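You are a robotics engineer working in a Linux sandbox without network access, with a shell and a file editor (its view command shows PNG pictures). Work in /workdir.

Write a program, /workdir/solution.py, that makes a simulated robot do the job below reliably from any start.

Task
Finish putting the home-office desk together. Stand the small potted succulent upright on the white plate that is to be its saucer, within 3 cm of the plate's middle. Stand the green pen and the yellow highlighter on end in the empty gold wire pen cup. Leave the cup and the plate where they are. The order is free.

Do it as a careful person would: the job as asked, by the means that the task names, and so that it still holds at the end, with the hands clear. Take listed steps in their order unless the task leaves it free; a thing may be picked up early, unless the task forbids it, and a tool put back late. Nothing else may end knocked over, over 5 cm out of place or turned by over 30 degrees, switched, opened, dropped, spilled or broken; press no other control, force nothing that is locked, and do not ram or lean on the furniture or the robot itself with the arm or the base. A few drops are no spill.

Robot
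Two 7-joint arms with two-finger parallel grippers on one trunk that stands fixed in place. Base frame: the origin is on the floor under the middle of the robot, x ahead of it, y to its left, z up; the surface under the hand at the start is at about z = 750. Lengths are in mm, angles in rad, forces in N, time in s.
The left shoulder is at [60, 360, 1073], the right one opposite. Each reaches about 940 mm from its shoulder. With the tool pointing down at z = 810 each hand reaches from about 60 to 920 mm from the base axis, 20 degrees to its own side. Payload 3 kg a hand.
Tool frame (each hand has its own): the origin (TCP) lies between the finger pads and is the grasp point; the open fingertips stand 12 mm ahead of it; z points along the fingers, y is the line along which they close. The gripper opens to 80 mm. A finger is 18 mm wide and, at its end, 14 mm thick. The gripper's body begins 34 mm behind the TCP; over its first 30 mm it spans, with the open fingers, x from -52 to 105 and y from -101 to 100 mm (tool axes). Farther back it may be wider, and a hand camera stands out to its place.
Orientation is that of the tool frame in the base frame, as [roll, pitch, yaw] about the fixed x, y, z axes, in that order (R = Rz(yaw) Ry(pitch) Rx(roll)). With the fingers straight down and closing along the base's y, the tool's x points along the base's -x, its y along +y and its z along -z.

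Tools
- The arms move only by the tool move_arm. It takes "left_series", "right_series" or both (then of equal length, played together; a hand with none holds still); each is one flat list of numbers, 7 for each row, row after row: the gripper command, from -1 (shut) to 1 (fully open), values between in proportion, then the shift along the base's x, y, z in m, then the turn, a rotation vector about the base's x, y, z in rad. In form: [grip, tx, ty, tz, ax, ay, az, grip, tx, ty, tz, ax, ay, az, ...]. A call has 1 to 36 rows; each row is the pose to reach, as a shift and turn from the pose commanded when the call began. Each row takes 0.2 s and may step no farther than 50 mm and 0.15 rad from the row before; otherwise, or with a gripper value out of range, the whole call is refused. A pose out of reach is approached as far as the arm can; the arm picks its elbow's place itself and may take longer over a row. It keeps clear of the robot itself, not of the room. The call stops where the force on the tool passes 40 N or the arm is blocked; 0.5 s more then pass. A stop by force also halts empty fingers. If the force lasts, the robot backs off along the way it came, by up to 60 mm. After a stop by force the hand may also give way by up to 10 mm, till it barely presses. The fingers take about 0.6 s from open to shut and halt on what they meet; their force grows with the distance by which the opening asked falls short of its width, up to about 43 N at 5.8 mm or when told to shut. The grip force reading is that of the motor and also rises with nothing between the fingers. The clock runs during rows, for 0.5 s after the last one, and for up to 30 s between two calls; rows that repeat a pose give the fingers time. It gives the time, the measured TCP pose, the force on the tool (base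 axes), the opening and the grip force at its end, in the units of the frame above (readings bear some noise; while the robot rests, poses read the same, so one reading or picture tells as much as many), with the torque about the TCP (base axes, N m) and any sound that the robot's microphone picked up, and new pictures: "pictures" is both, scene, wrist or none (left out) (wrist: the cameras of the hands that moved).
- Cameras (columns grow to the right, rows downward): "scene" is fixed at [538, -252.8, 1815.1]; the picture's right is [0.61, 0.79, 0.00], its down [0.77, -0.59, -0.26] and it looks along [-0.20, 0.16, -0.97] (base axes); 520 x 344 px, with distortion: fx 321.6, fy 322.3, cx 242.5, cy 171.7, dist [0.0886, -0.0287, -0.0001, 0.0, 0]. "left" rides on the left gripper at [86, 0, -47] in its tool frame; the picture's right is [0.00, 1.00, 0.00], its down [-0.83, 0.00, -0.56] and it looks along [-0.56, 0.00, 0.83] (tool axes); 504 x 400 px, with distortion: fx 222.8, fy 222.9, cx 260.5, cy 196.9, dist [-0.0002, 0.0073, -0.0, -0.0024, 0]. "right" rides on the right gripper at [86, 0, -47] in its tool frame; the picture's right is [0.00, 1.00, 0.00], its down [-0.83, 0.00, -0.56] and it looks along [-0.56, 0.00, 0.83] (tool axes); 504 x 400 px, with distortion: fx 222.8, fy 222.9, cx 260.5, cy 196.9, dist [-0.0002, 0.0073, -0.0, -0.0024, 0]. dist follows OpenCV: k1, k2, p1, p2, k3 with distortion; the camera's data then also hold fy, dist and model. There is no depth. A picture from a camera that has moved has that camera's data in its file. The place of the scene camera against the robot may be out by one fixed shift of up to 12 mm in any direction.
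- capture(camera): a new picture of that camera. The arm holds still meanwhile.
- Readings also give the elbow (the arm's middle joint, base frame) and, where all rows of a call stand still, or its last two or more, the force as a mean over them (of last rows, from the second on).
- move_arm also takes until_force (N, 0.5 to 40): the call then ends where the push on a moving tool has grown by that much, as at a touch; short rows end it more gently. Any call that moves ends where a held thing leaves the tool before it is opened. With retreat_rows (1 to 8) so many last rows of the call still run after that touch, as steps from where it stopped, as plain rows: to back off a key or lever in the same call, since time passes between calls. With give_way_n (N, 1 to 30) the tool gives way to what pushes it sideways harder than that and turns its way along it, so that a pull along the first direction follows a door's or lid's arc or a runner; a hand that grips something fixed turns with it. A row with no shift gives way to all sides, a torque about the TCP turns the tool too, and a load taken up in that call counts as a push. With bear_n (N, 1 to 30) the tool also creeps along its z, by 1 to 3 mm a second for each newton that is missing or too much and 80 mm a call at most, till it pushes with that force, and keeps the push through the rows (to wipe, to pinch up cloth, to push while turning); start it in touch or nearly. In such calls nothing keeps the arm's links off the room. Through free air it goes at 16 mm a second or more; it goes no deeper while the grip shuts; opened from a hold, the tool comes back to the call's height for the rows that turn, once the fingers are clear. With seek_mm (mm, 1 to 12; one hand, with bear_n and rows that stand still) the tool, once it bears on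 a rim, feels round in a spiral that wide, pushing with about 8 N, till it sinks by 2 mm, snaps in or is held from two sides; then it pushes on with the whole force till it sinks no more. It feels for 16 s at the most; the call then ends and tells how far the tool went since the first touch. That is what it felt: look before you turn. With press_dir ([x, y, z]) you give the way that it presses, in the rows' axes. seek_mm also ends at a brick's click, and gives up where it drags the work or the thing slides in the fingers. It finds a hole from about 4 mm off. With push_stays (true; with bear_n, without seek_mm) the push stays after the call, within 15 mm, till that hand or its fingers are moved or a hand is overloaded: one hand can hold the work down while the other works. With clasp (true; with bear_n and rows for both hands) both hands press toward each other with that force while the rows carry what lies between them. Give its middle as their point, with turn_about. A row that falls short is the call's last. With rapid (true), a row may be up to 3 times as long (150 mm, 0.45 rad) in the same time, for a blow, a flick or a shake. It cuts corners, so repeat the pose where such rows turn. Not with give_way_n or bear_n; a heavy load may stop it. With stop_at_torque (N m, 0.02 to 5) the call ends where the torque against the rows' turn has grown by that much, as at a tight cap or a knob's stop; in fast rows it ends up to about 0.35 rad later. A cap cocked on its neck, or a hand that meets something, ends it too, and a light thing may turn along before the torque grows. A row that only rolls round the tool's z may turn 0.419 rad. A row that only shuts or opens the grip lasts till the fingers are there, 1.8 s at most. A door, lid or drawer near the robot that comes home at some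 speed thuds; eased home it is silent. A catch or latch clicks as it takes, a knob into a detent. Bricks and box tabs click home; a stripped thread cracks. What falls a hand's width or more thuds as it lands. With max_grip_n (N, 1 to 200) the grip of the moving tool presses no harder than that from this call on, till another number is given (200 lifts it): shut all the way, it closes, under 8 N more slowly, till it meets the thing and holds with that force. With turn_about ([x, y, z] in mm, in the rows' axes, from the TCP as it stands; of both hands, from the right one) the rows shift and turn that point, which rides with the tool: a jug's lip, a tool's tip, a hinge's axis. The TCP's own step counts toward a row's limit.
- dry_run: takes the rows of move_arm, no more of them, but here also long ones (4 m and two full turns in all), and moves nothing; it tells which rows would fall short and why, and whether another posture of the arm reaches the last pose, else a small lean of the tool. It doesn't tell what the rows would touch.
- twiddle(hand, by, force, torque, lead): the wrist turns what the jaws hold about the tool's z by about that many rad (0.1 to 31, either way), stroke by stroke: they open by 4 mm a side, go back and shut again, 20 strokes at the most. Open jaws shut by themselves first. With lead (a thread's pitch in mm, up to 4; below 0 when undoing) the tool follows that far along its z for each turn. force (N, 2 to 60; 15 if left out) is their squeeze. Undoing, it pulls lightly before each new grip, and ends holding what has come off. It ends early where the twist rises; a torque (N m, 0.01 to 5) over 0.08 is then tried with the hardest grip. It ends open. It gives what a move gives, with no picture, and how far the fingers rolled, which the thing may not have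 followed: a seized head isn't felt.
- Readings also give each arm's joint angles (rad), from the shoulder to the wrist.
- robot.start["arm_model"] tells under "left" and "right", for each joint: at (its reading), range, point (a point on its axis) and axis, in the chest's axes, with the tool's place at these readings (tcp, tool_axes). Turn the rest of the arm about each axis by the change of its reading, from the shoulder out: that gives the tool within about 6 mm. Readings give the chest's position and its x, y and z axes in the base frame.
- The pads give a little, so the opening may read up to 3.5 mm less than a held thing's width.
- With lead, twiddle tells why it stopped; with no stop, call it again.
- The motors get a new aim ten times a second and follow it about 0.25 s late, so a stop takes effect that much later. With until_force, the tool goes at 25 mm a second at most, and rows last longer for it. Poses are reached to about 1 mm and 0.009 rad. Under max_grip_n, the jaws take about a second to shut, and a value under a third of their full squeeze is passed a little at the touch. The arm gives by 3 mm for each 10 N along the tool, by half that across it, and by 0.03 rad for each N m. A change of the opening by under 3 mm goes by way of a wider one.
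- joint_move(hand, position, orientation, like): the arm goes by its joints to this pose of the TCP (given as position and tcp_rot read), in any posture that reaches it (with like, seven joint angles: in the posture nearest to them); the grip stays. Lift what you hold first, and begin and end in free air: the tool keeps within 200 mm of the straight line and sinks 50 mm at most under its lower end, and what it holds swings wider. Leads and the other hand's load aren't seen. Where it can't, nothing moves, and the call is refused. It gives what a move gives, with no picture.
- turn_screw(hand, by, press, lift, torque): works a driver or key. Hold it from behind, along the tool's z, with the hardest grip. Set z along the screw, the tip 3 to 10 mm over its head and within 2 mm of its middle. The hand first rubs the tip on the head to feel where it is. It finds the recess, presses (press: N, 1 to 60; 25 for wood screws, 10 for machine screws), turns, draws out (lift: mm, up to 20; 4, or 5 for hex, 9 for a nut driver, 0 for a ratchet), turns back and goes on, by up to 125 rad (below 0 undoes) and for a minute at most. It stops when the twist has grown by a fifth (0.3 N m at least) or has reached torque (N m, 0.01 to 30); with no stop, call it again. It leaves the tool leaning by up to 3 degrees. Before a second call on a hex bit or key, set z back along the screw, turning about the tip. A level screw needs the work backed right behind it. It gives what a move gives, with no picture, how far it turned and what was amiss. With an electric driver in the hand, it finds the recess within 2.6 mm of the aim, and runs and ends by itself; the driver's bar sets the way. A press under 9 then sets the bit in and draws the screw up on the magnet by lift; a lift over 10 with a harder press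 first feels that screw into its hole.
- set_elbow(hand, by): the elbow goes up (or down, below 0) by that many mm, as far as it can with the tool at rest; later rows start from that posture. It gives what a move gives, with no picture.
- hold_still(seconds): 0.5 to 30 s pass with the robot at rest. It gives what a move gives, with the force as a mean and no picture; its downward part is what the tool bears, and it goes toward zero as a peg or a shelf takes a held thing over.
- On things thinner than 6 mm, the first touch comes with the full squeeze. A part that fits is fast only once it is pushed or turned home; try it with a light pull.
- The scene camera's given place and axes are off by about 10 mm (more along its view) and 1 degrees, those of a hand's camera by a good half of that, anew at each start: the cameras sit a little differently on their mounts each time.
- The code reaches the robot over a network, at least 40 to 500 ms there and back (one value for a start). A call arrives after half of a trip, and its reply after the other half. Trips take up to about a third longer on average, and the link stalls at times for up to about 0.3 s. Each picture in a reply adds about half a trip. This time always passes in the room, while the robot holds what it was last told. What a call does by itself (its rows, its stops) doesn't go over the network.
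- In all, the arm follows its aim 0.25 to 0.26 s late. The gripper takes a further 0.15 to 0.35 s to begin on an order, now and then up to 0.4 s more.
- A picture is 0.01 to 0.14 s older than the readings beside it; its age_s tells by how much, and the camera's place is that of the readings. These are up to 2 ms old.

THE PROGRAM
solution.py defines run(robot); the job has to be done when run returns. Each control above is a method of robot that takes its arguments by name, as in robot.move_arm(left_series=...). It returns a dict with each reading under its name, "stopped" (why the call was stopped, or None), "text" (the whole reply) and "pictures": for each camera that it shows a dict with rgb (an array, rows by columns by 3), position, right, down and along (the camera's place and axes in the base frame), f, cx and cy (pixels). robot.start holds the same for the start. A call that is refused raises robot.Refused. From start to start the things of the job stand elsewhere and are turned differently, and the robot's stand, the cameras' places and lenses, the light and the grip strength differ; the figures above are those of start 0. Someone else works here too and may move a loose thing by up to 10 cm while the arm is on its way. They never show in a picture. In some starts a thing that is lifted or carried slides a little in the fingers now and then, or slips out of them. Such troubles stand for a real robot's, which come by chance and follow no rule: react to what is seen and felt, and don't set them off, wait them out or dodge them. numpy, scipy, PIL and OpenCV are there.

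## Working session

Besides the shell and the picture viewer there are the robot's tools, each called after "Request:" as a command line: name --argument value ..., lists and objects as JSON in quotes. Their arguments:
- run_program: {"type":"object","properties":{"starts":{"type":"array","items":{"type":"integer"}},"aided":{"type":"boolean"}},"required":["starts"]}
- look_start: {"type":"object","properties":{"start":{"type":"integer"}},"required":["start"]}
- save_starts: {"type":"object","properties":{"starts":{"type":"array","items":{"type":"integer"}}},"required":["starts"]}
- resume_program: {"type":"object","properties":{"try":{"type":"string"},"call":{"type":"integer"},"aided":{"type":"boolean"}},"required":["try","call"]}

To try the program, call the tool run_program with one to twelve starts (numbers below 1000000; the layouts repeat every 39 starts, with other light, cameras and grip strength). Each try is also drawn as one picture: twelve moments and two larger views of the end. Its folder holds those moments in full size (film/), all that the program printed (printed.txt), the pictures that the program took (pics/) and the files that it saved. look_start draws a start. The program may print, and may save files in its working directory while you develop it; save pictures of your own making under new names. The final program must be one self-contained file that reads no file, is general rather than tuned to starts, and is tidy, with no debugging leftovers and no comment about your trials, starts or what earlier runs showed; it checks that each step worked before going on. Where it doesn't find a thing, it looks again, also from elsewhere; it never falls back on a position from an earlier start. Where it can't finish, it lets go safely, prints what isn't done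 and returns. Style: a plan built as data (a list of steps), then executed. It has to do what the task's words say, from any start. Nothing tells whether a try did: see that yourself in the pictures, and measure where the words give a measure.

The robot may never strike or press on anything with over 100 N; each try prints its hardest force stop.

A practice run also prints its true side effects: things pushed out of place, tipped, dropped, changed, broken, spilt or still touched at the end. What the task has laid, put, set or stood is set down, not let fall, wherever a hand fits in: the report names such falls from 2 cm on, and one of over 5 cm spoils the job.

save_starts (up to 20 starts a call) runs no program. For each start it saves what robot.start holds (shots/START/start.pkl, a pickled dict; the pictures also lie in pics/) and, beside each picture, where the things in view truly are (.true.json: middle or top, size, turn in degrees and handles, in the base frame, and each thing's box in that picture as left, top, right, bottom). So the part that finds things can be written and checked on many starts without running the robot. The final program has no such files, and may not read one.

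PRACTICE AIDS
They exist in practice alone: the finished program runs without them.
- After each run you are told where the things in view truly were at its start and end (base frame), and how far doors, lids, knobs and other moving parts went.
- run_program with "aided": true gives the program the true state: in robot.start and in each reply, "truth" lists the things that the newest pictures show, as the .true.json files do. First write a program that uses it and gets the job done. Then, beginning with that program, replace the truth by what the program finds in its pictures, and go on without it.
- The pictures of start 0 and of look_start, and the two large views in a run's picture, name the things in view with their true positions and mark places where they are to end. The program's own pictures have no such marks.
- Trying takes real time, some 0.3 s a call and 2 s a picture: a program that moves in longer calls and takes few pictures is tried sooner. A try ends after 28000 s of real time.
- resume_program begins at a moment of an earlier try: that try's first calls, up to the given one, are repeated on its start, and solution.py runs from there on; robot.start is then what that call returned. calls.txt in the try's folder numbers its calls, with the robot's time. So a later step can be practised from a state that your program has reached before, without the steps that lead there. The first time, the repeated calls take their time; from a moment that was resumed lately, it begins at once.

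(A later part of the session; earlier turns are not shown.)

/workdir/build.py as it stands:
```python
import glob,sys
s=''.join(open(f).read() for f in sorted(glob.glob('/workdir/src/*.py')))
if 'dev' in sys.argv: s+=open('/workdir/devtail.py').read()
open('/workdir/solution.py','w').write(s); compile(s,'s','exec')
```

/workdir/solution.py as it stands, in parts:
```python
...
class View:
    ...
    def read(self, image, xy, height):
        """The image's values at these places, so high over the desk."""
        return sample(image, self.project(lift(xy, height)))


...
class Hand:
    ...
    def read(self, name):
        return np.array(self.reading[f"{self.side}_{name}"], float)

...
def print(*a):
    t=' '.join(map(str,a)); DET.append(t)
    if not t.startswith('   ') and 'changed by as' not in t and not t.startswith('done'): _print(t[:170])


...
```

Request:
resume_program --try "023_start16" --call 271 --aided true

```text
start 16: the program ran to its end; ended at 1181 s after 120 calls; force stops 0; side effects: none; picture: runs/025_start16/film.png
truly, at the start (base frame, mm): potted succulent middle [645.0, -13.0, 810.0], turned -65.0 degrees; side plate middle [498.0, -388.0, 760.0], turned -57.0 degrees; pen middle [460.0, 48.0, 755.0], turned -113.0 degrees; pen cup top [650.0, 160.0, 753.0], turned -90.0 degrees; highlighter middle [484.0, 347.0, 758.0], turned -46.0 degrees; pen cup middle [650.0, 160.0, 801.0], turned -90.0 degrees; mug middle [770.0, -170.0, 797.0], turned -120.0 degrees; stapler arm middle [816.0, -361.0, 791.0], turned to -0.0 degrees (shut 0.0, open 9.0); number pad clear key middle [774.0, 291.0, 761.0], slid to -0.0 (shut 0.0, open 2.0); number pad plus key middle [795.0, 262.0, 761.0], slid to -0.0 (shut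 0.0, open 2.0); number pad dot key middle [795.0, 281.0, 761.0], slid to -0.0 (shut 0.0, open 2.0); right arrow key middle [774.0, 356.0, 761.0], slid to -0.0 (shut 0.0, open 2.0); number pad zero key middle [795.0, 310.0, 761.0], slid to -0.0 (shut 0.0, open 2.0); mouse middle [810.0, 140.0, 766.0], turned -90.0 degrees; stapler middle [815.0, -360.0, 766.0], turned -62.0 degrees; number pad dash key middle [815.0, 262.0, 761.0], slid to -0.0 (shut 0.0, open 2.0)
truly, at the end (base frame, mm): potted succulent middle [496.0, -390.0, 816.0], turned 138.0 degrees; side plate middle [497.0, -388.0, 760.0], turned -58.0 degrees; pen middle [631.0, 178.0, 823.0], turned -61.0 degrees; pen cup top [650.0, 160.0, 753.0], turned -90.0 degrees; highlighter middle [665.0, 161.0, 815.0], turned -85.0 degrees; rubber stamp middle [700.0, -700.0, 789.0], turned -55.0 degrees
truly, parts that move: stapler arm turns from 0 (shut) to 9 (open) degrees: -0 at the start, -0 to -0 on the way, -0 at the end; number pad clear key slides from 0 (shut) to 2 (open) mm: -0 at the start, -0 to -0 on the way, -0 at the end; number pad plus key slides from 0 (shut) to 2 (open) mm: -0 at the start, -0 to -0 on the way, -0 at the end; number pad dot key slides from 0 (shut) to 2 (open) mm: -0 at the start, -0 to -0 on the way, -0 at the end; right arrow key slides from 0 (shut) to 2 (open) mm: -0 at the start, -0 to -0 on the way, -0 at the end; number pad zero key slides from 0 (shut) to 2 (open) mm: -0 at the start, -0 to -0 on the way, -0 at the end; number pad dash key slides from 0 (shut) to 2 (open) mm: -0 at the start, -0 to -0 on the way, -0 at the end; middle desk drawer slides from 0 (shut) to 320 (open) mm: 0 at the start, 0 to 0 on the way, 0 at the end
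model ok
t 1181.0 real 798
```

```bash
cd /workdir && rm -rf src_v4 && cp -r src src_v4 && python build.py && wc -l solution.py && awk 'length>120' solution.py; python -m pyflakes solution.py 2>&1 | head; grep -n "open(\|pickle\|truth\|print(" solution.py; python - <<'EOF'
import ast,re
src=open('/workdir/solution.py').read(); t=ast.parse(src)
names=[n.name for n in ast.walk(t) if isinstance(n,(ast.FunctionDef,ast.ClassDef))]+[x.id for n in t.body if isinstance(n,ast.Assign) for tg in n.targets for x in ast.walk(tg) if isinstance(x,ast.Name)]
print([n for n in names if len(re.findall(r'\b'+n+r'\b',src))<2])
EOF
sed -n '/^def leaning/,/^def spot/p' solution.py; sed -n '/^def set_down/,/^def plant_placed/p' solution.py
```

```text
1244 solution.py
python3.13: No module named pyflakes
1223:            print(f"{what}: {trouble}")
1244:        print(f"{'done' if step.done(work) else 'not done'}: {step.goal}")
[]
def leaning(lean):
    """The direction that leans from the vertical toward this level vector, by its length."""
    return np.append(lean * np.sinc(np.linalg.norm(lean) / np.pi), np.cos(np.linalg.norm(lean)))


def plant_parts(eye, rays, heart, way):
    """How fully each ray from the eye meets the succulent's leaves, its pot's wall, its band, or passes close by."""
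    start, rise = (eye - heart) @ way, rays @ way
    out, slant = eye - heart - start * way, np.sqrt(1.0001 - rise ** 2)
    near = -(rays @ out) / slant

    def drum(radius, bottom, top):
        """How fully the rays meet this piece of a cylinder round the pot's axis, and how fully they enter over it."""
        inside = radius ** 2 + near ** 2 - out @ out
        ends = [(HEART + start) * slant + rise * (near + side * np.sqrt(inside.clip(0))) for side in (-1, 1)]
        between = soft(np.maximum(*ends) - bottom * slant) * soft(top * slant - np.minimum(*ends))
        return soft(inside / (2 * radius)) * between, soft(ends[0] - top * slant)

    pot, over_rim = drum(POT_MOUTH, POT_BAND[1], POT_RIM)
    band, over_band = drum(POT_WALL, *POT_BAND)
    rosette = soft(ROSETTE - np.linalg.norm(np.cross(rays, heart - eye), axis=1))
    surroundings = drum(POT_WALL + 25, -25, HEART + 50)[0] - drum(POT_WALL + 6, -5, HEART + 36)[0]
    return (over_rim * np.maximum(rosette, pot), (1 - over_rim) * pot * over_band, band * (1 - over_band),
            surroundings)


def plant_score(views, near, step, apart=True):
    """A function of the succulent's heart, near this place, and its lean in degrees: how well the views show it so.

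    With `apart`, its colours must also end where it does.
    """
    points, shots = lift(near[:2] + patch(130, step).reshape(-1, 2), near[2] - DESK), []
    for view in views:
        uv = view.project(points)
        seen, leafy, tan = (sample(image, uv) for image in (view.inside * view.not_floor, view.leafy, view.tan))
        rays = (points - view.place) / np.linalg.norm(points - view.place, axis=1)[:, None]
        worth = [2 * leafy - 1, -leafy - tan, 3 * tan - 1, (-leafy - tan) * apart]
        shots.append((view.place, rays, seen * worth * step ** 2 / 4000))

    def score(p):
        way = leaning(np.radians(p[3:]))
        foot = p[2] - DESK - max(HEART * way[2], 0) - POT_WALL * np.hypot(*way[:2])
        afloat = max(-6 - foot, foot - PLATE.height - 6, np.linalg.norm(p[3:]) - 110, 0)
        return np.mean([np.sum(plant_parts(eye, rays, p[:3], way) * worth) for eye, rays, worth in shots]) - afloat / 20
    return score


def plant_pose(views):
    """The succulent's heart and lean, whether it stands or lies, and how well the views show it so."""
    def best_lean(heart, step, spacing):
        score = plant_score(views, heart, step)
        tries = [np.append(heart, lean) for lean in patch(120, spacing).reshape(-1, 2) if np.linalg.norm(lean) < 110]
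        return max(((p, score(p)) for p in tries), key=lambda found: found[1])

    distance = np.linalg.norm(patch(55, MAP_STEP), axis=-1)
    hearts = [lift(xy, height) for height in (42, 90) for view in views
              for xy, _ in peaks(view, view.leafy, height, [contrast(distance < 30, distance < 55)], 4)]
    found = []
    for pose, _ in sorted((best_lean(heart, 8, 30) for heart in hearts), key=lambda found: -found[1])[:3]:
        pose, _ = climb(plant_score(views, pose[:3], 5), pose, [8] * 5)
        found.append(climb(plant_score(views, pose[:3], 3), best_lean(pose[:3], 5, 10)[0], [4] * 5))
    pose, fit = max(found, key=lambda found: found[1])
    return pose[:3], np.radians(pose[3:]), fit


def spot(view, thing):
def set_down(work, hand):
    hand.feel(np.append(lift(work.places[PLATE], PLANT_GRIP - 2), hand.pose[3:]), 2, step=2)
    hand.check_hold()
    hand.release(OPEN)


def carry_plant(work):
    hand = pick_plant(work)
    start = at_height(hand.pose, DESK + PLANT_GRIP + POT_LIFT)
    hand.move(start, step=10)
    for _ in range(4):
        hand.check_hold()
        goals, = cheapest(carry_options(work, hand, hand.read("joint angles"), at_height(hand.pose, start[2])),
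                          "carry the succulent to the plate")
        hand.move(*goals, step=16)
        shift = work.refind(hand, PLATE, hidden=hand.pose[:3] + POT)
        if shift == np.inf:
            break
        if shift < 8:
            set_down(work, hand)
            work.handled.discard(SUCCULENT)
            return
    raise Trouble("the plate is not where it was")


def turned_upright(grasp, heading, tilt):
    """The poses that lift a leaning or lying succulent off its support and turn it upright."""
    return [raised(grasp, 10 + 16 * abs(grasp[4] - tilt)),
            np.append(lift(grasp[:2], PLANT_GRIP + POT_LIFT), [heading, tilt])]


def righting_options(work):
    """Ways to take a leaning or lying succulent: cost, hand, grasp, and the heading and tilt that put it upright."""
    heart, lean = work.askew
    for hand, side, slant, turn in itertools.product(work.hands, (1, -1), (0, 0.6, 0.75, 0.9, 1.05), (0, -1, 1)):
        for heading in headings_like(np.arctan2(*-side * lean[::-1])):
            grasp = np.append(heart + (6 + 2 * slant) * leaning(lean), [heading, side * (np.linalg.norm(lean) - slant)])
            goals = [at_height(hand.pose, TRAVEL), at_height(grasp, TRAVEL), grasp,
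                     *turned_upright(grasp, heading + turn, -side * slant)]
            obstacles = work.obstacles(hand, but=(SUCCULENT,))
            cost, joints = work.rehearse(hand, hand.read("joint angles"), route(hand.pose, goals), OPEN, obstacles)
            if cost < np.inf:
                cost += min(map(cost_of, carry_options(work, hand, joints, goals[-1])))
                yield cost + 2 * abs(turn) + 4 * slant - 4 * side, hand, grasp, heading + turn, -side * slant


def right_plant(work):
    """Takes the succulent as it leans or lies, turns it upright and stands it on the plate."""
    hand, grasp, heading, tilt = cheapest(righting_options(work), "take the fallen succulent")
    heart, lean = work.askew
    hand.opening = OPEN
    hand.travel(at_height(grasp, TRAVEL), raised(grasp, 90))
    if plant_score([hand.look()], heart, 3, apart=False)(np.append(heart, np.degrees(lean))) < 0.2:
        raise Trouble("the succulent is not where it was")
    hand.move(raised(grasp, 50), step=10)
    hand.feel(grasp, 3, step=4)
    if hand.pose[2] > grasp[2] + 8:
        raise Trouble("the fingers did not get round the succulent")
    hand.take(SUCCULENT, 35)
    hand.move(*turned_upright(grasp, heading, tilt), step=8)
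    hand.check_hold()
    goals, = cheapest(carry_options(work, hand, hand.read("joint angles"), hand.pose), "carry the succulent")
    hand.move(*goals, step=16)
    set_down(work, hand)


def place_plant(work):
    work.handled.add(SUCCULENT)
    (right_plant if work.askew else carry_plant)(work)


def plant_placed(work):
```

Request:
run_program --starts '[91,96,99,100,101,102,103,131]'

```text
start 91: the program ran to its end; ended at 509 s after 187 calls; force stops 0; side effects: none; picture: runs/026_start91/film.png
truly, at the start (base frame, mm): potted succulent middle [408.0, -122.0, 810.0], turned -64.0 degrees; side plate middle [418.0, -428.0, 760.0], turned -15.0 degrees; pen middle [339.0, 23.0, 755.0], turned 73.0 degrees; pen cup top [550.0, 110.0, 753.0], turned -90.0 degrees; highlighter middle [541.0, 265.0, 758.0], turned 142.0 degrees; pen cup middle [550.0, 110.0, 801.0], turned -90.0 degrees; number pad clear key middle [674.0, 241.0, 761.0], slid to -0.0 (shut 0.0, open 2.0); right arrow key middle [674.0, 306.0, 761.0], slid to -0.0 (shut 0.0, open 2.0); number pad dot key middle [695.0, 231.0, 761.0], slid to -0.0 (shut 0.0, open 2.0); number pad plus key middle [695.0, 212.0, 761.0], slid to -0.0 (shut 0.0, open 2.0); number pad zero key middle [695.0, 260.0, 761.0], slid to -0.0 (shut 0.0, open 2.0); down arrow key middle [674.0, 326.0, 761.0], slid to -0.0 (shut 0.0, open 2.0); right shift key middle [695.0, 309.0, 761.0], slid to -0.0 (shut 0.0, open 2.0); up arrow key middle [674.0, 345.0, 761.0], slid to -0.0 (shut 0.0, open 2.0); number pad three key middle [715.0, 231.0, 761.0], slid to -0.0 (shut 0.0, open 2.0); number pad two key middle [715.0, 251.0, 761.0], slid to -0.0 (shut 0.0, open 2.0)
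truly, at the end (base frame, mm): potted succulent middle [416.0, -439.0, 816.0], turned -71.0 degrees; side plate middle [418.0, -439.0, 760.0], turned -16.0 degrees; pen middle [534.0, 132.0, 824.0], turned -68.0 degrees; pen cup top [550.0, 110.0, 753.0], turned -90.0 degrees; highlighter middle [565.0, 113.0, 815.0], turned -86.0 degrees; rubber stamp middle [600.0, -750.0, 789.0], turned -55.0 degrees; notebook middle [670.0, -610.0, 756.0], turned -99.0 degrees; right desk drawer middle [450.0, -605.0, 654.0], slid to 0.0 (shut 0.0, open 320.0); space key middle [674.0, 457.0, 761.0], slid to -0.0 (shut 0.0, open 2.0)
truly, parts that move: number pad clear key slides from 0 (shut) to 2 (open) mm: -0 at the start, -0 to -0 on the way, -0 at the end; right arrow key slides from 0 (shut) to 2 (open) mm: -0 at the start, -0 to -0 on the way, -0 at the end; number pad dot key slides from 0 (shut) to 2 (open) mm: -0 at the start, -0 to -0 on the way, -0 at the end; number pad plus key slides from 0 (shut) to 2 (open) mm: -0 at the start, -0 to -0 on the way, -0 at the end; number pad zero key slides from 0 (shut) to 2 (open) mm: -0 at the start, -0 to -0 on the way, -0 at the end; down arrow key slides from 0 (shut) to 2 (open) mm: -0 at the start, -0 to -0 on the way, -0 at the end; right shift key slides from 0 (shut) to 2 (open) mm: -0 at the start, -0 to -0 on the way, -0 at the end; up arrow key slides from 0 (shut) to 2 (open) mm: -0 at the start, -0 to -0 on the way, -0 at the end
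stand the succulent on the plate: right hand: stopped in row 16 (right hand): the held thing left the tool; the commanded pose is now the measured one
stand the highlighter in the cup: left hand: stopped in row 36 (left hand): the held thing left the tool; the commanded pose is now the measured one
stand the highlighter in the cup: left hand: stopped in row 6 (left hand): the held thing left the tool; the commanded pose is now the measured one
done: stand the succulent on the plate
done: stand the highlighter in the cup
done: stand the pen in the cup

start 96: the program ran to its end; ended at 274 s after 106 calls; force stops 0; side effects: none; picture: runs/026_start96/film.png
truly, at the start (base frame, mm): potted succulent middle [450.0, -128.0, 810.0], turned -130.0 degrees; side plate middle [440.0, -386.0, 760.0], turned 89.0 degrees; pen middle [421.0, -17.0, 755.0], turned 152.0 degrees; pen cup top [550.0, 160.0, 753.0], turned -90.0 degrees; highlighter middle [331.0, 219.0, 758.0], turned -4.0 degrees; stapler arm middle [716.0, -361.0, 791.0], turned to -0.0 degrees (shut 0.0, open 9.0); pen cup middle [550.0, 160.0, 801.0], turned -90.0 degrees; stapler middle [715.0, -360.0, 766.0], turned -62.0 degrees; mug middle [670.0, -170.0, 797.0], turned -120.0 degrees; notebook middle [670.0, -560.0, 756.0], turned -99.0 degrees; mouse middle [710.0, 140.0, 766.0], turned -90.0 degrees; number pad clear key middle [674.0, 291.0, 761.0], slid to -0.0 (shut 0.0, open 2.0); number pad plus key middle [695.0, 262.0, 761.0], slid to -0.0 (shut 0.0, open 2.0); whiteboard eraser middle [660.0, 25.0, 764.0], turned -66.0 degrees; number pad dot key middle [695.0, 281.0, 761.0], slid to -0.0 (shut 0.0, open 2.0); left mouse button middle [740.0, 153.0, 767.0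], slid to -0.0 (shut 0.0, open 1.0)
truly, at the end (base frame, mm): potted succulent middle [440.0, -387.0, 816.0], turned -130.0 degrees; side plate middle [440.0, -386.0, 760.0], turned 89.0 degrees; pen middle [535.0, 180.0, 823.0], turned -68.0 degrees; pen cup top [550.0, 160.0, 753.0], turned -90.0 degrees; highlighter middle [565.0, 160.0, 815.0], turned -85.0 degrees; rubber stamp middle [600.0, -700.0, 789.0], turned -55.0 degrees; notebook middle [670.0, -560.0, 756.0], turned -99.0 degrees; space key middle [674.0, 507.0, 761.0], slid to -0.0 (shut 0.0, open 2.0); right desk drawer middle [450.0, -555.0, 654.0], slid to 0.0 (shut 0.0, open 320.0); ink pad middle [625.0, -800.0, 758.0], turned -90.0 degrees; v key middle [695.0, 498.0, 761.0], slid to -0.0 (shut 0.0, open 2.0)
truly, parts that move: stapler arm turns from 0 (shut) to 9 (open) degrees: -0 at the start, -0 to -0 on the way, -0 at the end; number pad clear key slides from 0 (shut) to 2 (open) mm: -0 at the start, -0 to -0 on the way, -0 at the end; number pad plus key slides from 0 (shut) to 2 (open) mm: -0 at the start, -0 to -0 on the way, -0 at the end; number pad dot key slides from 0 (shut) to 2 (open) mm: -0 at the start, -0 to -0 on the way, -0 at the end; left mouse button slides from 0 (shut) to 1 (open) mm: -0 at the start, -0 to -0 on the way, -0 at the end; number pad zero key slides from 0 (shut) to 2 (open) mm: -0 at the start, -0 to -0 on the way, -0 at the end; number pad dash key slides from 0 (shut) to 2 (open) mm: -0 at the start, -0 to -0 on the way, -0 at the end; right arrow key slides from 0 (shut) to 2 (open) mm: -0 at the start, -0 to -0 on the way, -0 at the end
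done: stand the succulent on the plate
done: stand the highlighter in the cup
done: stand the pen in the cup

start 99: the program ran to its end; ended at 288 s after 106 calls; force stops 0; side effects: none; picture: runs/026_start99/film.png
truly, at the start (base frame, mm): potted succulent middle [513.0, -150.0, 810.0], turned -165.0 degrees; side plate middle [474.0, -362.0, 760.0], turned -93.0 degrees; pen middle [458.0, 32.0, 755.0], turned -27.0 degrees; pen cup top [600.0, 160.0, 753.0], turned -90.0 degrees; highlighter middle [568.0, 266.0, 758.0], turned -138.0 degrees; number pad clear key middle [724.0, 291.0, 761.0], slid to -0.0 (shut 0.0, open 2.0); pen cup middle [600.0, 160.0, 801.0], turned -90.0 degrees; right arrow key middle [724.0, 356.0, 761.0], slid to -0.0 (shut 0.0, open 2.0); number pad zero key middle [745.0, 310.0, 761.0], slid to -0.0 (shut 0.0, open 2.0); number pad dot key middle [745.0, 281.0, 761.0], slid to -0.0 (shut 0.0, open 2.0); number pad plus key middle [745.0, 262.0, 761.0], slid to -0.0 (shut 0.0, open 2.0); down arrow key middle [724.0, 376.0, 761.0], slid to -0.0 (shut 0.0, open 2.0); right shift key middle [745.0, 359.0, 761.0], slid to -0.0 (shut 0.0, open 2.0); number pad two key middle [765.0, 301.0, 761.0], slid to -0.0 (shut 0.0, open 2.0); number pad three key middle [765.0, 281.0, 761.0], slid to -0.0 (shut 0.0, open 2.0); up arrow key middle [724.0, 395.0, 761.0], slid to -0.0 (shut 0.0, open 2.0)
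truly, at the end (base frame, mm): potted succulent middle [477.0, -363.0, 816.0], turned -165.0 degrees; side plate middle [474.0, -362.0, 760.0], turned -93.0 degrees; pen middle [586.0, 183.0, 824.0], turned 112.0 degrees; pen cup top [600.0, 160.0, 753.0], turned -90.0 degrees; highlighter middle [616.0, 164.0, 815.0], turned -94.0 degrees; rubber stamp middle [650.0, -700.0, 789.0], turned -55.0 degrees; right desk drawer middle [500.0, -555.0, 654.0], slid to 0.0 (shut 0.0, open 320.0)
truly, parts that move: number pad clear key slides from 0 (shut) to 2 (open) mm: -0 at the start, -0 to -0 on the way, -0 at the end; right arrow key slides from 0 (shut) to 2 (open) mm: -0 at the start, -0 to -0 on the way, -0 at the end; number pad zero key slides from 0 (shut) to 2 (open) mm: -0 at the start, -0 to -0 on the way, -0 at the end; number pad dot key slides from 0 (shut) to 2 (open) mm: -0 at the start, -0 to -0 on the way, -0 at the end; number pad plus key slides from 0 (shut) to 2 (open) mm: -0 at the start, -0 to -0 on the way, -0 at the end; down arrow key slides from 0 (shut) to 2 (open) mm: -0 at the start, -0 to -0 on the way, -0 at the end; right shift key slides from 0 (shut) to 2 (open) mm: -0 at the start, -0 to -0 on the way, -0 at the end; number pad two key slides from 0 (shut) to 2 (open) mm: -0 at the start, -0 to -0 on the way, -0 at the end
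done: stand the succulent on the plate
done: stand the highlighter in the cup
done: stand the pen in the cup

start 100: the program ran to its end; ended at 370 s after 132 calls; force stops 0; side effects: none; picture: runs/026_start100/film.png
truly, at the start (base frame, mm): potted succulent middle [440.0, -35.0, 810.0], turned 26.0 degrees; side plate middle [436.0, -356.0, 760.0], turned 43.0 degrees; pen middle [416.0, 54.0, 755.0], turned 12.0 degrees; pen cup top [600.0, 160.0, 753.0], turned -90.0 degrees; highlighter middle [551.0, 240.0, 758.0], turned -13.0 degrees; pen cup middle [600.0, 160.0, 801.0], turned -90.0 degrees; stapler arm middle [766.0, -361.0, 791.0], turned to -0.0 degrees (shut 0.0, open 9.0); mug middle [720.0, -170.0, 797.0], turned -120.0 degrees; number pad clear key middle [724.0, 291.0, 761.0], slid to -0.0 (shut 0.0, open 2.0); number pad plus key middle [745.0, 262.0, 761.0], slid to -0.0 (shut 0.0, open 2.0); number pad dot key middle [745.0, 281.0, 761.0], slid to -0.0 (shut 0.0, open 2.0); number pad zero key middle [745.0, 310.0, 761.0], slid to -0.0 (shut 0.0, open 2.0); mouse middle [760.0, 140.0, 766.0], turned -90.0 degrees; number pad dash key middle [765.0, 262.0, 761.0], slid to -0.0 (shut 0.0, open 2.0); right arrow key middle [724.0, 356.0, 761.0], slid to -0.0 (shut 0.0, open 2.0); stapler middle [765.0, -360.0, 766.0], turned -62.0 degrees
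truly, at the end (base frame, mm): potted succulent middle [435.0, -360.0, 816.0], turned 25.0 degrees; side plate middle [436.0, -356.0, 760.0], turned 43.0 degrees; pen middle [586.0, 180.0, 822.0], turned 126.0 degrees; pen cup top [600.0, 160.0, 753.0], turned -90.0 degrees; highlighter middle [617.0, 160.0, 815.0], turned 86.0 degrees; rubber stamp middle [650.0, -700.0, 789.0], turned -55.0 degrees; right desk drawer middle [500.0, -555.0, 654.0], slid to 0.0 (shut 0.0, open 320.0)
truly, parts that move: stapler arm turns from 0 (shut) to 9 (open) degrees: -0 at the start, -0 to -0 on the way, -0 at the end; number pad clear key slides from 0 (shut) to 2 (open) mm: -0 at the start, -0 to -0 on the way, -0 at the end; number pad plus key slides from 0 (shut) to 2 (open) mm: -0 at the start, -0 to -0 on the way, -0 at the end; number pad dot key slides from 0 (shut) to 2 (open) mm: -0 at the start, -0 to -0 on the way, -0 at the end; number pad zero key slides from 0 (shut) to 2 (open) mm: -0 at the start, -0 to -0 on the way, -0 at the end; number pad dash key slides from 0 (shut) to 2 (open) mm: -0 at the start, -0 to -0 on the way, -0 at the end; right arrow key slides from 0 (shut) to 2 (open) mm: -0 at the start, -0 to -0 on the way, -0 at the end; number pad three key slides from 0 (shut) to 2 (open) mm: -0 at the start, -0 to -0 on the way, -0 at the end
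stand the succulent on the plate: right hand: stopped in row 6 (right hand): the held thing left the tool; the commanded pose is now the measured one
done: stand the succulent on the plate
done: stand the highlighter in the cup
done: stand the pen in the cup

start 101: the program ran to its end; ended at 495 s after 183 calls; force stops 0; side effects: none; picture: runs/026_start101/film.png
truly, at the start (base frame, mm): potted succulent middle [453.0, 20.0, 810.0], turned 93.0 degrees; side plate middle [359.0, -300.0, 760.0], turned 29.0 degrees; pen middle [364.0, -1.0, 755.0], turned -72.0 degrees; pen cup top [500.0, 160.0, 753.0], turned -90.0 degrees; highlighter middle [395.0, 247.0, 758.0], turned -126.0 degrees; mug middle [620.0, -170.0, 797.0], turned -120.0 degrees; stapler arm middle [666.0, -361.0, 791.0], turned to -0.0 degrees (shut 0.0, open 9.0); number pad clear key middle [624.0, 291.0, 761.0], slid to -0.0 (shut 0.0, open 2.0); pen cup middle [500.0, 160.0, 801.0], turned -90.0 degrees; number pad dot key middle [644.0, 281.0, 761.0], slid to -0.0 (shut 0.0, open 2.0); number pad plus key middle [644.0, 262.0, 761.0], slid to -0.0 (shut 0.0, open 2.0); number pad zero key middle [644.0, 310.0, 761.0], slid to -0.0 (shut 0.0, open 2.0); number pad three key middle [665.0, 281.0, 761.0], slid to -0.0 (shut 0.0, open 2.0); number pad dash key middle [665.0, 262.0, 761.0], slid to -0.0 (shut 0.0, open 2.0); number pad two key middle [665.0, 301.0, 761.0], slid to -0.0 (shut 0.0, open 2.0); right arrow key middle [624.0, 356.0, 761.0], slid to -0.0 (shut 0.0, open 2.0)
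truly, at the end (base frame, mm): potted succulent middle [356.0, -298.0, 816.0], turned 85.0 degrees; side plate middle [359.0, -300.0, 760.0], turned 29.0 degrees; pen middle [500.0, 187.0, 824.0], turned 82.0 degrees; pen cup top [500.0, 160.0, 753.0], turned -90.0 degrees; highlighter middle [517.0, 162.0, 815.0], turned -94.0 degrees; rubber stamp middle [550.0, -700.0, 789.0], turned -55.0 degrees; notebook middle [620.0, -560.0, 756.0], turned -99.0 degrees; space key middle [624.0, 508.0, 761.0], slid to -0.0 (shut 0.0, open 2.0); ink pad middle [575.0, -800.0, 758.0], turned -90.0 degrees; v key middle [644.0, 498.0, 761.0], slid to -0.0 (shut 0.0, open 2.0); b key middle [644.0, 478.0, 761.0], slid to -0.0 (shut 0.0, open 2.0); print key middle [624.0, 439.0, 761.0], slid to -0.0 (shut 0.0, open 2.0); f key middle [665.0, 508.0, 761.0], slid to -0.0 (shut 0.0, open 2.0); n key middle [644.0, 459.0, 761.0], slid to -0.0 (shut 0.0, open 2.0); g key middle [665.0, 488.0, 761.0], slid to -0.0 (shut 0.0, open 2.0); left arrow key middle [624.0, 415.0, 761.0], slid to -0.0 (shut 0.0, open 2.0)
truly, parts that move: stapler arm turns from 0 (shut) to 9 (open) degrees: -0 at the start, -0 to -0 on the way, -0 at the end; number pad clear key slides from 0 (shut) to 2 (open) mm: -0 at the start, -0 to -0 on the way, -0 at the end; number pad dot key slides from 0 (shut) to 2 (open) mm: -0 at the start, -0 to -0 on the way, -0 at the end; number pad plus key slides from 0 (shut) to 2 (open) mm: -0 at the start, -0 to -0 on the way, -0 at the end; number pad zero key slides from 0 (shut) to 2 (open) mm: -0 at the start, -0 to -0 on the way, -0 at the end; number pad three key slides from 0 (shut) to 2 (open) mm: -0 at the start, -0 to -0 on the way, -0 at the end; number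 pad dash key slides from 0 (shut) to 2 (open) mm: -0 at the start, -0 to -0 on the way, -0 at the end; number pad two key slides from 0 (shut) to 2 (open) mm: -0 at the start, -0 to -0 on the way, -0 at the end
stand the succulent on the plate: left hand: stopped in row 11 (left hand): the held thing left the tool; the commanded pose is now the measured one
stand the succulent on the plate: left hand: stopped in row 6 (left hand): the held thing left the tool; the commanded pose is now the measured one
stand the highlighter in the cup: left hand: stopped in row 7 (left hand): the held thing left the tool; the commanded pose is now the measured one
done: stand the succulent on the plate
done: stand the highlighter in the cup
done: stand the pen in the cup

start 102: the program ran to its end; ended at 354 s after 135 calls; force stops 0; side effects: none; picture: runs/026_start102/film.png
truly, at the start (base frame, mm): potted succulent middle [359.0, -114.0, 810.0], turned -45.0 degrees; side plate middle [441.0, -322.0, 760.0], turned -18.0 degrees; pen middle [420.0, 36.0, 755.0], turned -63.0 degrees; pen cup top [550.0, 160.0, 753.0], turned -90.0 degrees; highlighter middle [563.0, 295.0, 758.0], turned -96.0 degrees; mug middle [670.0, -170.0, 797.0], turned -120.0 degrees; pen cup middle [550.0, 160.0, 801.0], turned -90.0 degrees; stapler arm middle [716.0, -361.0, 791.0], turned to -0.0 degrees (shut 0.0, open 9.0); stapler middle [715.0, -360.0, 766.0], turned -62.0 degrees; number pad clear key middle [674.0, 291.0, 761.0], slid to -0.0 (shut 0.0, open 2.0); number pad plus key middle [695.0, 262.0, 761.0], slid to -0.0 (shut 0.0, open 2.0); number pad dot key middle [695.0, 281.0, 761.0], slid to -0.0 (shut 0.0, open 2.0); mouse middle [710.0, 140.0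, 766.0], turned -90.0 degrees; number pad dash key middle [715.0, 262.0, 761.0], slid to -0.0 (shut 0.0, open 2.0); number pad zero key middle [695.0, 310.0, 761.0], slid to -0.0 (shut 0.0, open 2.0); number pad three key middle [715.0, 281.0, 761.0], slid to -0.0 (shut 0.0, open 2.0)
truly, at the end (base frame, mm): potted succulent middle [443.0, -324.0, 816.0], turned -56.0 degrees; side plate middle [441.0, -322.0, 760.0], turned -18.0 degrees; pen middle [536.0, 180.0, 822.0], turned 113.0 degrees; pen cup top [550.0, 160.0, 753.0], turned -90.0 degrees; highlighter middle [567.0, 161.0, 815.0], turned -95.0 degrees; rubber stamp middle [600.0, -700.0, 789.0], turned -55.0 degrees; ctrl key middle [674.0, 598.0, 761.0], slid to -0.0 (shut 0.0, open 2.0); alt key middle [674.0, 573.0, 761.0], slid to -0.0 (shut 0.0, open 2.0); notebook middle [670.0, -560.0, 756.0], turned -99.0 degrees; space key middle [674.0, 507.0, 761.0], slid to -0.0 (shut 0.0, open 2.0); right desk drawer middle [450.0, -555.0, 654.0], slid to 0.0 (shut 0.0, open 320.0); shift key middle [695.0, 588.0, 761.0], slid to -0.0 (shut 0.0, open 2.0); ink pad middle [625.0, -800.0, 758.0], turned -90.0 degrees; z key middle [695.0, 556.0, 761.0], slid to -0.0 (shut 0.0, open 2.0); x key middle [695.0, 537.0, 761.0], slid to -0.0 (shut 0.0, open 2.0); c key middle [695.0, 517.0, 761.0], slid to -0.0 (shut 0.0, open 2.0)
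truly, parts that move: stapler arm turns from 0 (shut) to 9 (open) degrees: -0 at the start, -0 to -0 on the way, -0 at the end; number pad clear key slides from 0 (shut) to 2 (open) mm: -0 at the start, -0 to -0 on the way, -0 at the end; number pad plus key slides from 0 (shut) to 2 (open) mm: -0 at the start, -0 to -0 on the way, -0 at the end; number pad dot key slides from 0 (shut) to 2 (open) mm: -0 at the start, -0 to -0 on the way, -0 at the end; number pad dash key slides from 0 (shut) to 2 (open) mm: -0 at the start, -0 to -0 on the way, -0 at the end; number pad zero key slides from 0 (shut) to 2 (open) mm: -0 at the start, -0 to -0 on the way, -0 at the end; number pad three key slides from 0 (shut) to 2 (open) mm: -0 at the start, -0 to -0 on the way, -0 at the end; right arrow key slides from 0 (shut) to 2 (open) mm: -0 at the start, -0 to -0 on the way, -0 at the end
stand the succulent on the plate: left hand: stopped in row 6 (left hand): the held thing left the tool; the commanded pose is now the measured one
done: stand the succulent on the plate
done: stand the highlighter in the cup
done: stand the pen in the cup

start 103: the program ran to its end; ended at 277 s after 104 calls; force stops 0; side effects: none; picture: runs/026_start103/film.png
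truly, at the start (base frame, mm): potted succulent middle [370.0, 106.0, 810.0], turned 70.0 degrees; side plate middle [396.0, -410.0, 760.0], turned -145.0 degrees; pen middle [394.0, 4.0, 755.0], turned 27.0 degrees; pen cup top [550.0, 160.0, 753.0], turned -90.0 degrees; highlighter middle [325.0, 252.0, 758.0], turned 93.0 degrees; mug middle [670.0, -170.0, 797.0], turned -120.0 degrees; pen cup middle [550.0, 160.0, 801.0], turned -90.0 degrees; stapler arm middle [716.0, -361.0, 791.0], turned to -0.0 degrees (shut 0.0, open 9.0); stapler middle [715.0, -360.0, 766.0], turned -62.0 degrees; number pad clear key middle [674.0, 291.0, 761.0], slid to -0.0 (shut 0.0, open 2.0); number pad plus key middle [695.0, 262.0, 761.0], slid to -0.0 (shut 0.0, open 2.0); number pad dot key middle [695.0, 281.0, 761.0], slid to -0.0 (shut 0.0, open 2.0); mouse middle [710.0, 140.0, 766.0], turned -90.0 degrees; number pad dash key middle [715.0, 262.0, 761.0], slid to -0.0 (shut 0.0, open 2.0); number pad zero key middle [695.0, 310.0, 761.0], slid to -0.0 (shut 0.0, open 2.0); number pad three key middle [715.0, 281.0, 761.0], slid to -0.0 (shut 0.0, open 2.0)
truly, at the end (base frame, mm): potted succulent middle [396.0, -412.0, 816.0], turned 70.0 degrees; side plate middle [396.0, -410.0, 760.0], turned -145.0 degrees; pen middle [533.0, 183.0, 824.0], turned -57.0 degrees; highlighter middle [545.0, 147.0, 813.0], turned 37.0 degrees; rubber stamp middle [600.0, -700.0, 789.0], turned -55.0 degrees; ctrl key middle [674.0, 598.0, 761.0], slid to -0.0 (shut 0.0, open 2.0); alt key middle [674.0, 573.0, 761.0], slid to -0.0 (shut 0.0, open 2.0); notebook middle [670.0, -560.0, 756.0], turned -99.0 degrees; space key middle [674.0, 507.0, 761.0], slid to -0.0 (shut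 0.0, open 2.0); shift key middle [695.0, 588.0, 761.0], slid to -0.0 (shut 0.0, open 2.0); ink pad middle [625.0, -800.0, 758.0], turned -90.0 degrees; z key middle [695.0, 556.0, 761.0], slid to -0.0 (shut 0.0, open 2.0); x key middle [695.0, 537.0, 761.0], slid to -0.0 (shut 0.0, open 2.0); c key middle [695.0, 517.0, 761.0], slid to -0.0 (shut 0.0, open 2.0); v key middle [695.0, 498.0, 761.0], slid to -0.0 (shut 0.0, open 2.0)
truly, parts that move: stapler arm turns from 0 (shut) to 9 (open) degrees: -0 at the start, -0 to -0 on the way, -0 at the end; number pad clear key slides from 0 (shut) to 2 (open) mm: -0 at the start, -0 to -0 on the way, -0 at the end; number pad plus key slides from 0 (shut) to 2 (open) mm: -0 at the start, -0 to -0 on the way, -0 at the end; number pad dot key slides from 0 (shut) to 2 (open) mm: -0 at the start, -0 to -0 on the way, -0 at the end; number pad dash key slides from 0 (shut) to 2 (open) mm: -0 at the start, -0 to -0 on the way, -0 at the end; number pad zero key slides from 0 (shut) to 2 (open) mm: -0 at the start, -0 to -0 on the way, -0 at the end; number pad three key slides from 0 (shut) to 2 (open) mm: -0 at the start, -0 to -0 on the way, -0 at the end; right arrow key slides from 0 (shut) to 2 (open) mm: -0 at the start, -0 to -0 on the way, -0 at the end
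stand the highlighter in the cup: the yellow highlighter is not in the fingers
done: stand the succulent on the plate
done: stand the highlighter in the cup
done: stand the pen in the cup

start 131: the program ran to its end; ended at 419 s after 148 calls; force stops 0; side effects: none; picture: runs/026_start131/film.png
truly, at the start (base frame, mm): potted succulent middle [523.0, 1.0, 810.0], turned 142.0 degrees; side plate middle [427.0, -321.0, 760.0], turned -165.0 degrees; pen middle [346.0, -77.0, 755.0], turned 6.0 degrees; pen cup top [550.0, 160.0, 753.0], turned -90.0 degrees; highlighter middle [313.0, 275.0, 758.0], turned 71.0 degrees; pen cup middle [550.0, 160.0, 801.0], turned -90.0 degrees; mug middle [670.0, -170.0, 797.0], turned -120.0 degrees; number pad clear key middle [674.0, 291.0, 761.0], slid to -0.0 (shut 0.0, open 2.0); stapler arm middle [716.0, -361.0, 791.0], turned to -0.0 degrees (shut 0.0, open 9.0); right arrow key middle [674.0, 356.0, 761.0], slid to -0.0 (shut 0.0, open 2.0); number pad dot key middle [695.0, 281.0, 761.0], slid to -0.0 (shut 0.0, open 2.0); number pad zero key middle [695.0, 310.0, 761.0], slid to -0.0 (shut 0.0, open 2.0); number pad plus key middle [695.0, 262.0, 761.0], slid to -0.0 (shut 0.0, open 2.0); down arrow key middle [674.0, 376.0, 761.0], slid to -0.0 (shut 0.0, open 2.0); right shift key middle [695.0, 359.0, 761.0], slid to -0.0 (shut 0.0, open 2.0); up arrow key middle [674.0, 395.0, 761.0], slid to -0.0 (shut 0.0, open 2.0)
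truly, at the end (base frame, mm): potted succulent middle [428.0, -321.0, 816.0], turned 142.0 degrees; side plate middle [427.0, -321.0, 760.0], turned -165.0 degrees; pen middle [534.0, 183.0, 824.0], turned -75.0 degrees; highlighter middle [546.0, 148.0, 813.0], turned -141.0 degrees; rubber stamp middle [600.0, -700.0, 789.0], turned -55.0 degrees; ctrl key middle [674.0, 598.0, 761.0], slid to -0.0 (shut 0.0, open 2.0); alt key middle [674.0, 573.0, 761.0], slid to -0.0 (shut 0.0, open 2.0); notebook middle [670.0, -560.0, 756.0], turned -99.0 degrees; space key middle [674.0, 507.0, 761.0], slid to -0.0 (shut 0.0, open 2.0); ink pad middle [625.0, -800.0, 758.0], turned -90.0 degrees; shift key middle [695.0, 588.0, 761.0], slid to -0.0 (shut 0.0, open 2.0); z key middle [695.0, 556.0, 761.0], slid to -0.0 (shut 0.0, open 2.0); x key middle [695.0, 537.0, 761.0], slid to -0.0 (shut 0.0, open 2.0); c key middle [695.0, 517.0, 761.0], slid to -0.0 (shut 0.0, open 2.0); v key middle [695.0, 498.0, 761.0], slid to -0.0 (shut 0.0, open 2.0); caps key middle [715.0, 593.0, 761.0], slid to -0.0 (shut 0.0, open 2.0)
truly, parts that move: number pad clear key slides from 0 (shut) to 2 (open) mm: -0 at the start, -0 to -0 on the way, -0 at the end; stapler arm turns from 0 (shut) to 9 (open) degrees: -0 at the start, -0 to -0 on the way, -0 at the end; right arrow key slides from 0 (shut) to 2 (open) mm: -0 at the start, -0 to -0 on the way, -0 at the end; number pad dot key slides from 0 (shut) to 2 (open) mm: -0 at the start, -0 to -0 on the way, -0 at the end; number pad zero key slides from 0 (shut) to 2 (open) mm: -0 at the start, -0 to -0 on the way, -0 at the end; number pad plus key slides from 0 (shut) to 2 (open) mm: -0 at the start, -0 to -0 on the way, -0 at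 the end; down arrow key slides from 0 (shut) to 2 (open) mm: -0 at the start, -0 to -0 on the way, -0 at the end; right shift key slides from 0 (shut) to 2 (open) mm: -0 at the start, -0 to -0 on the way, -0 at the end
stand the highlighter in the cup: the yellow highlighter is not where it was
stand the highlighter in the cup: the yellow highlighter is not in the fingers
stand the pen in the cup: left hand: stopped in row 8 (left hand): the held thing left the tool; the commanded pose is now the measured one
done: stand the succulent on the plate
done: stand the highlighter in the cup
done: stand the pen in the cup
```

```bash
cd /workdir && cp solution.py /tmp/sol_before.py && python build.py && cmp solution.py /tmp/sol_before.py && echo "solution.py is the clean build" && md5sum solution.py && ls runs/026_start91 runs/026_start91/film && sed -n 28,75p runs/026_start91/calls.txt | cut -c1-60 | paste - - - -
```

```text
solution.py is the clean build
d1c8bfc3a56b3d078b41b043b68ee78d  solution.py
runs/026_start91:
calls.txt
film
film.png
pics
printed.txt
solution.py

runs/026_start91/film:
00_0s.png
01_17s.png
02_52s.png
03_75s.png
04_100s.png
05_139s.png
06_179s.png
07_230s.png
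08_276s.png
09_332s.png
10_429s.png
11_509s.png
28 74.7 s move_arm	29 78.6 s move_arm	30 78.8 s capture	31 82.8 s move_arm
32 86.5 s move_arm	33 86.7 s capture	34 90.5 s move_arm	35 100.4 s move_arm
36 100.6 s capture	37 104.0 s move_arm	38 104.2 s capture	39 107.6 s move_arm
40 107.8 s capture	41 111.2 s move_arm	42 121.9 s move_arm	43 122.1 s capture
44 124.0 s move_arm	45 124.2 s capture	46 128.1 s move_arm	47 128.3 s capture
48 130.3 s move_arm	49 132.2 s move_arm	50 135.2 s move_arm	51 135.3 s capture
52 139.1 s move_arm	53 141.0 s move_arm	54 143.3 s move_arm	55 146.7 s move_arm
56 150.6 s move_arm	57 150.8 s capture	58 154.7 s move_arm	59 158.7 s move_arm
60 158.9 s capture	61 162.7 s move_arm	62 179.1 s move_arm	63 179.3 s capture
64 183.0 s move_arm	65 183.2 s capture	66 186.6 s move_arm	67 186.8 s capture
68 189.5 s move_arm	69 189.7 s capture	70 191.8 s move_arm	71 192.1 s capture
72 194.2 s move_arm	73 196.4 s move_arm	74 205.6 s move_arm	75 207.5 s move_arm
```

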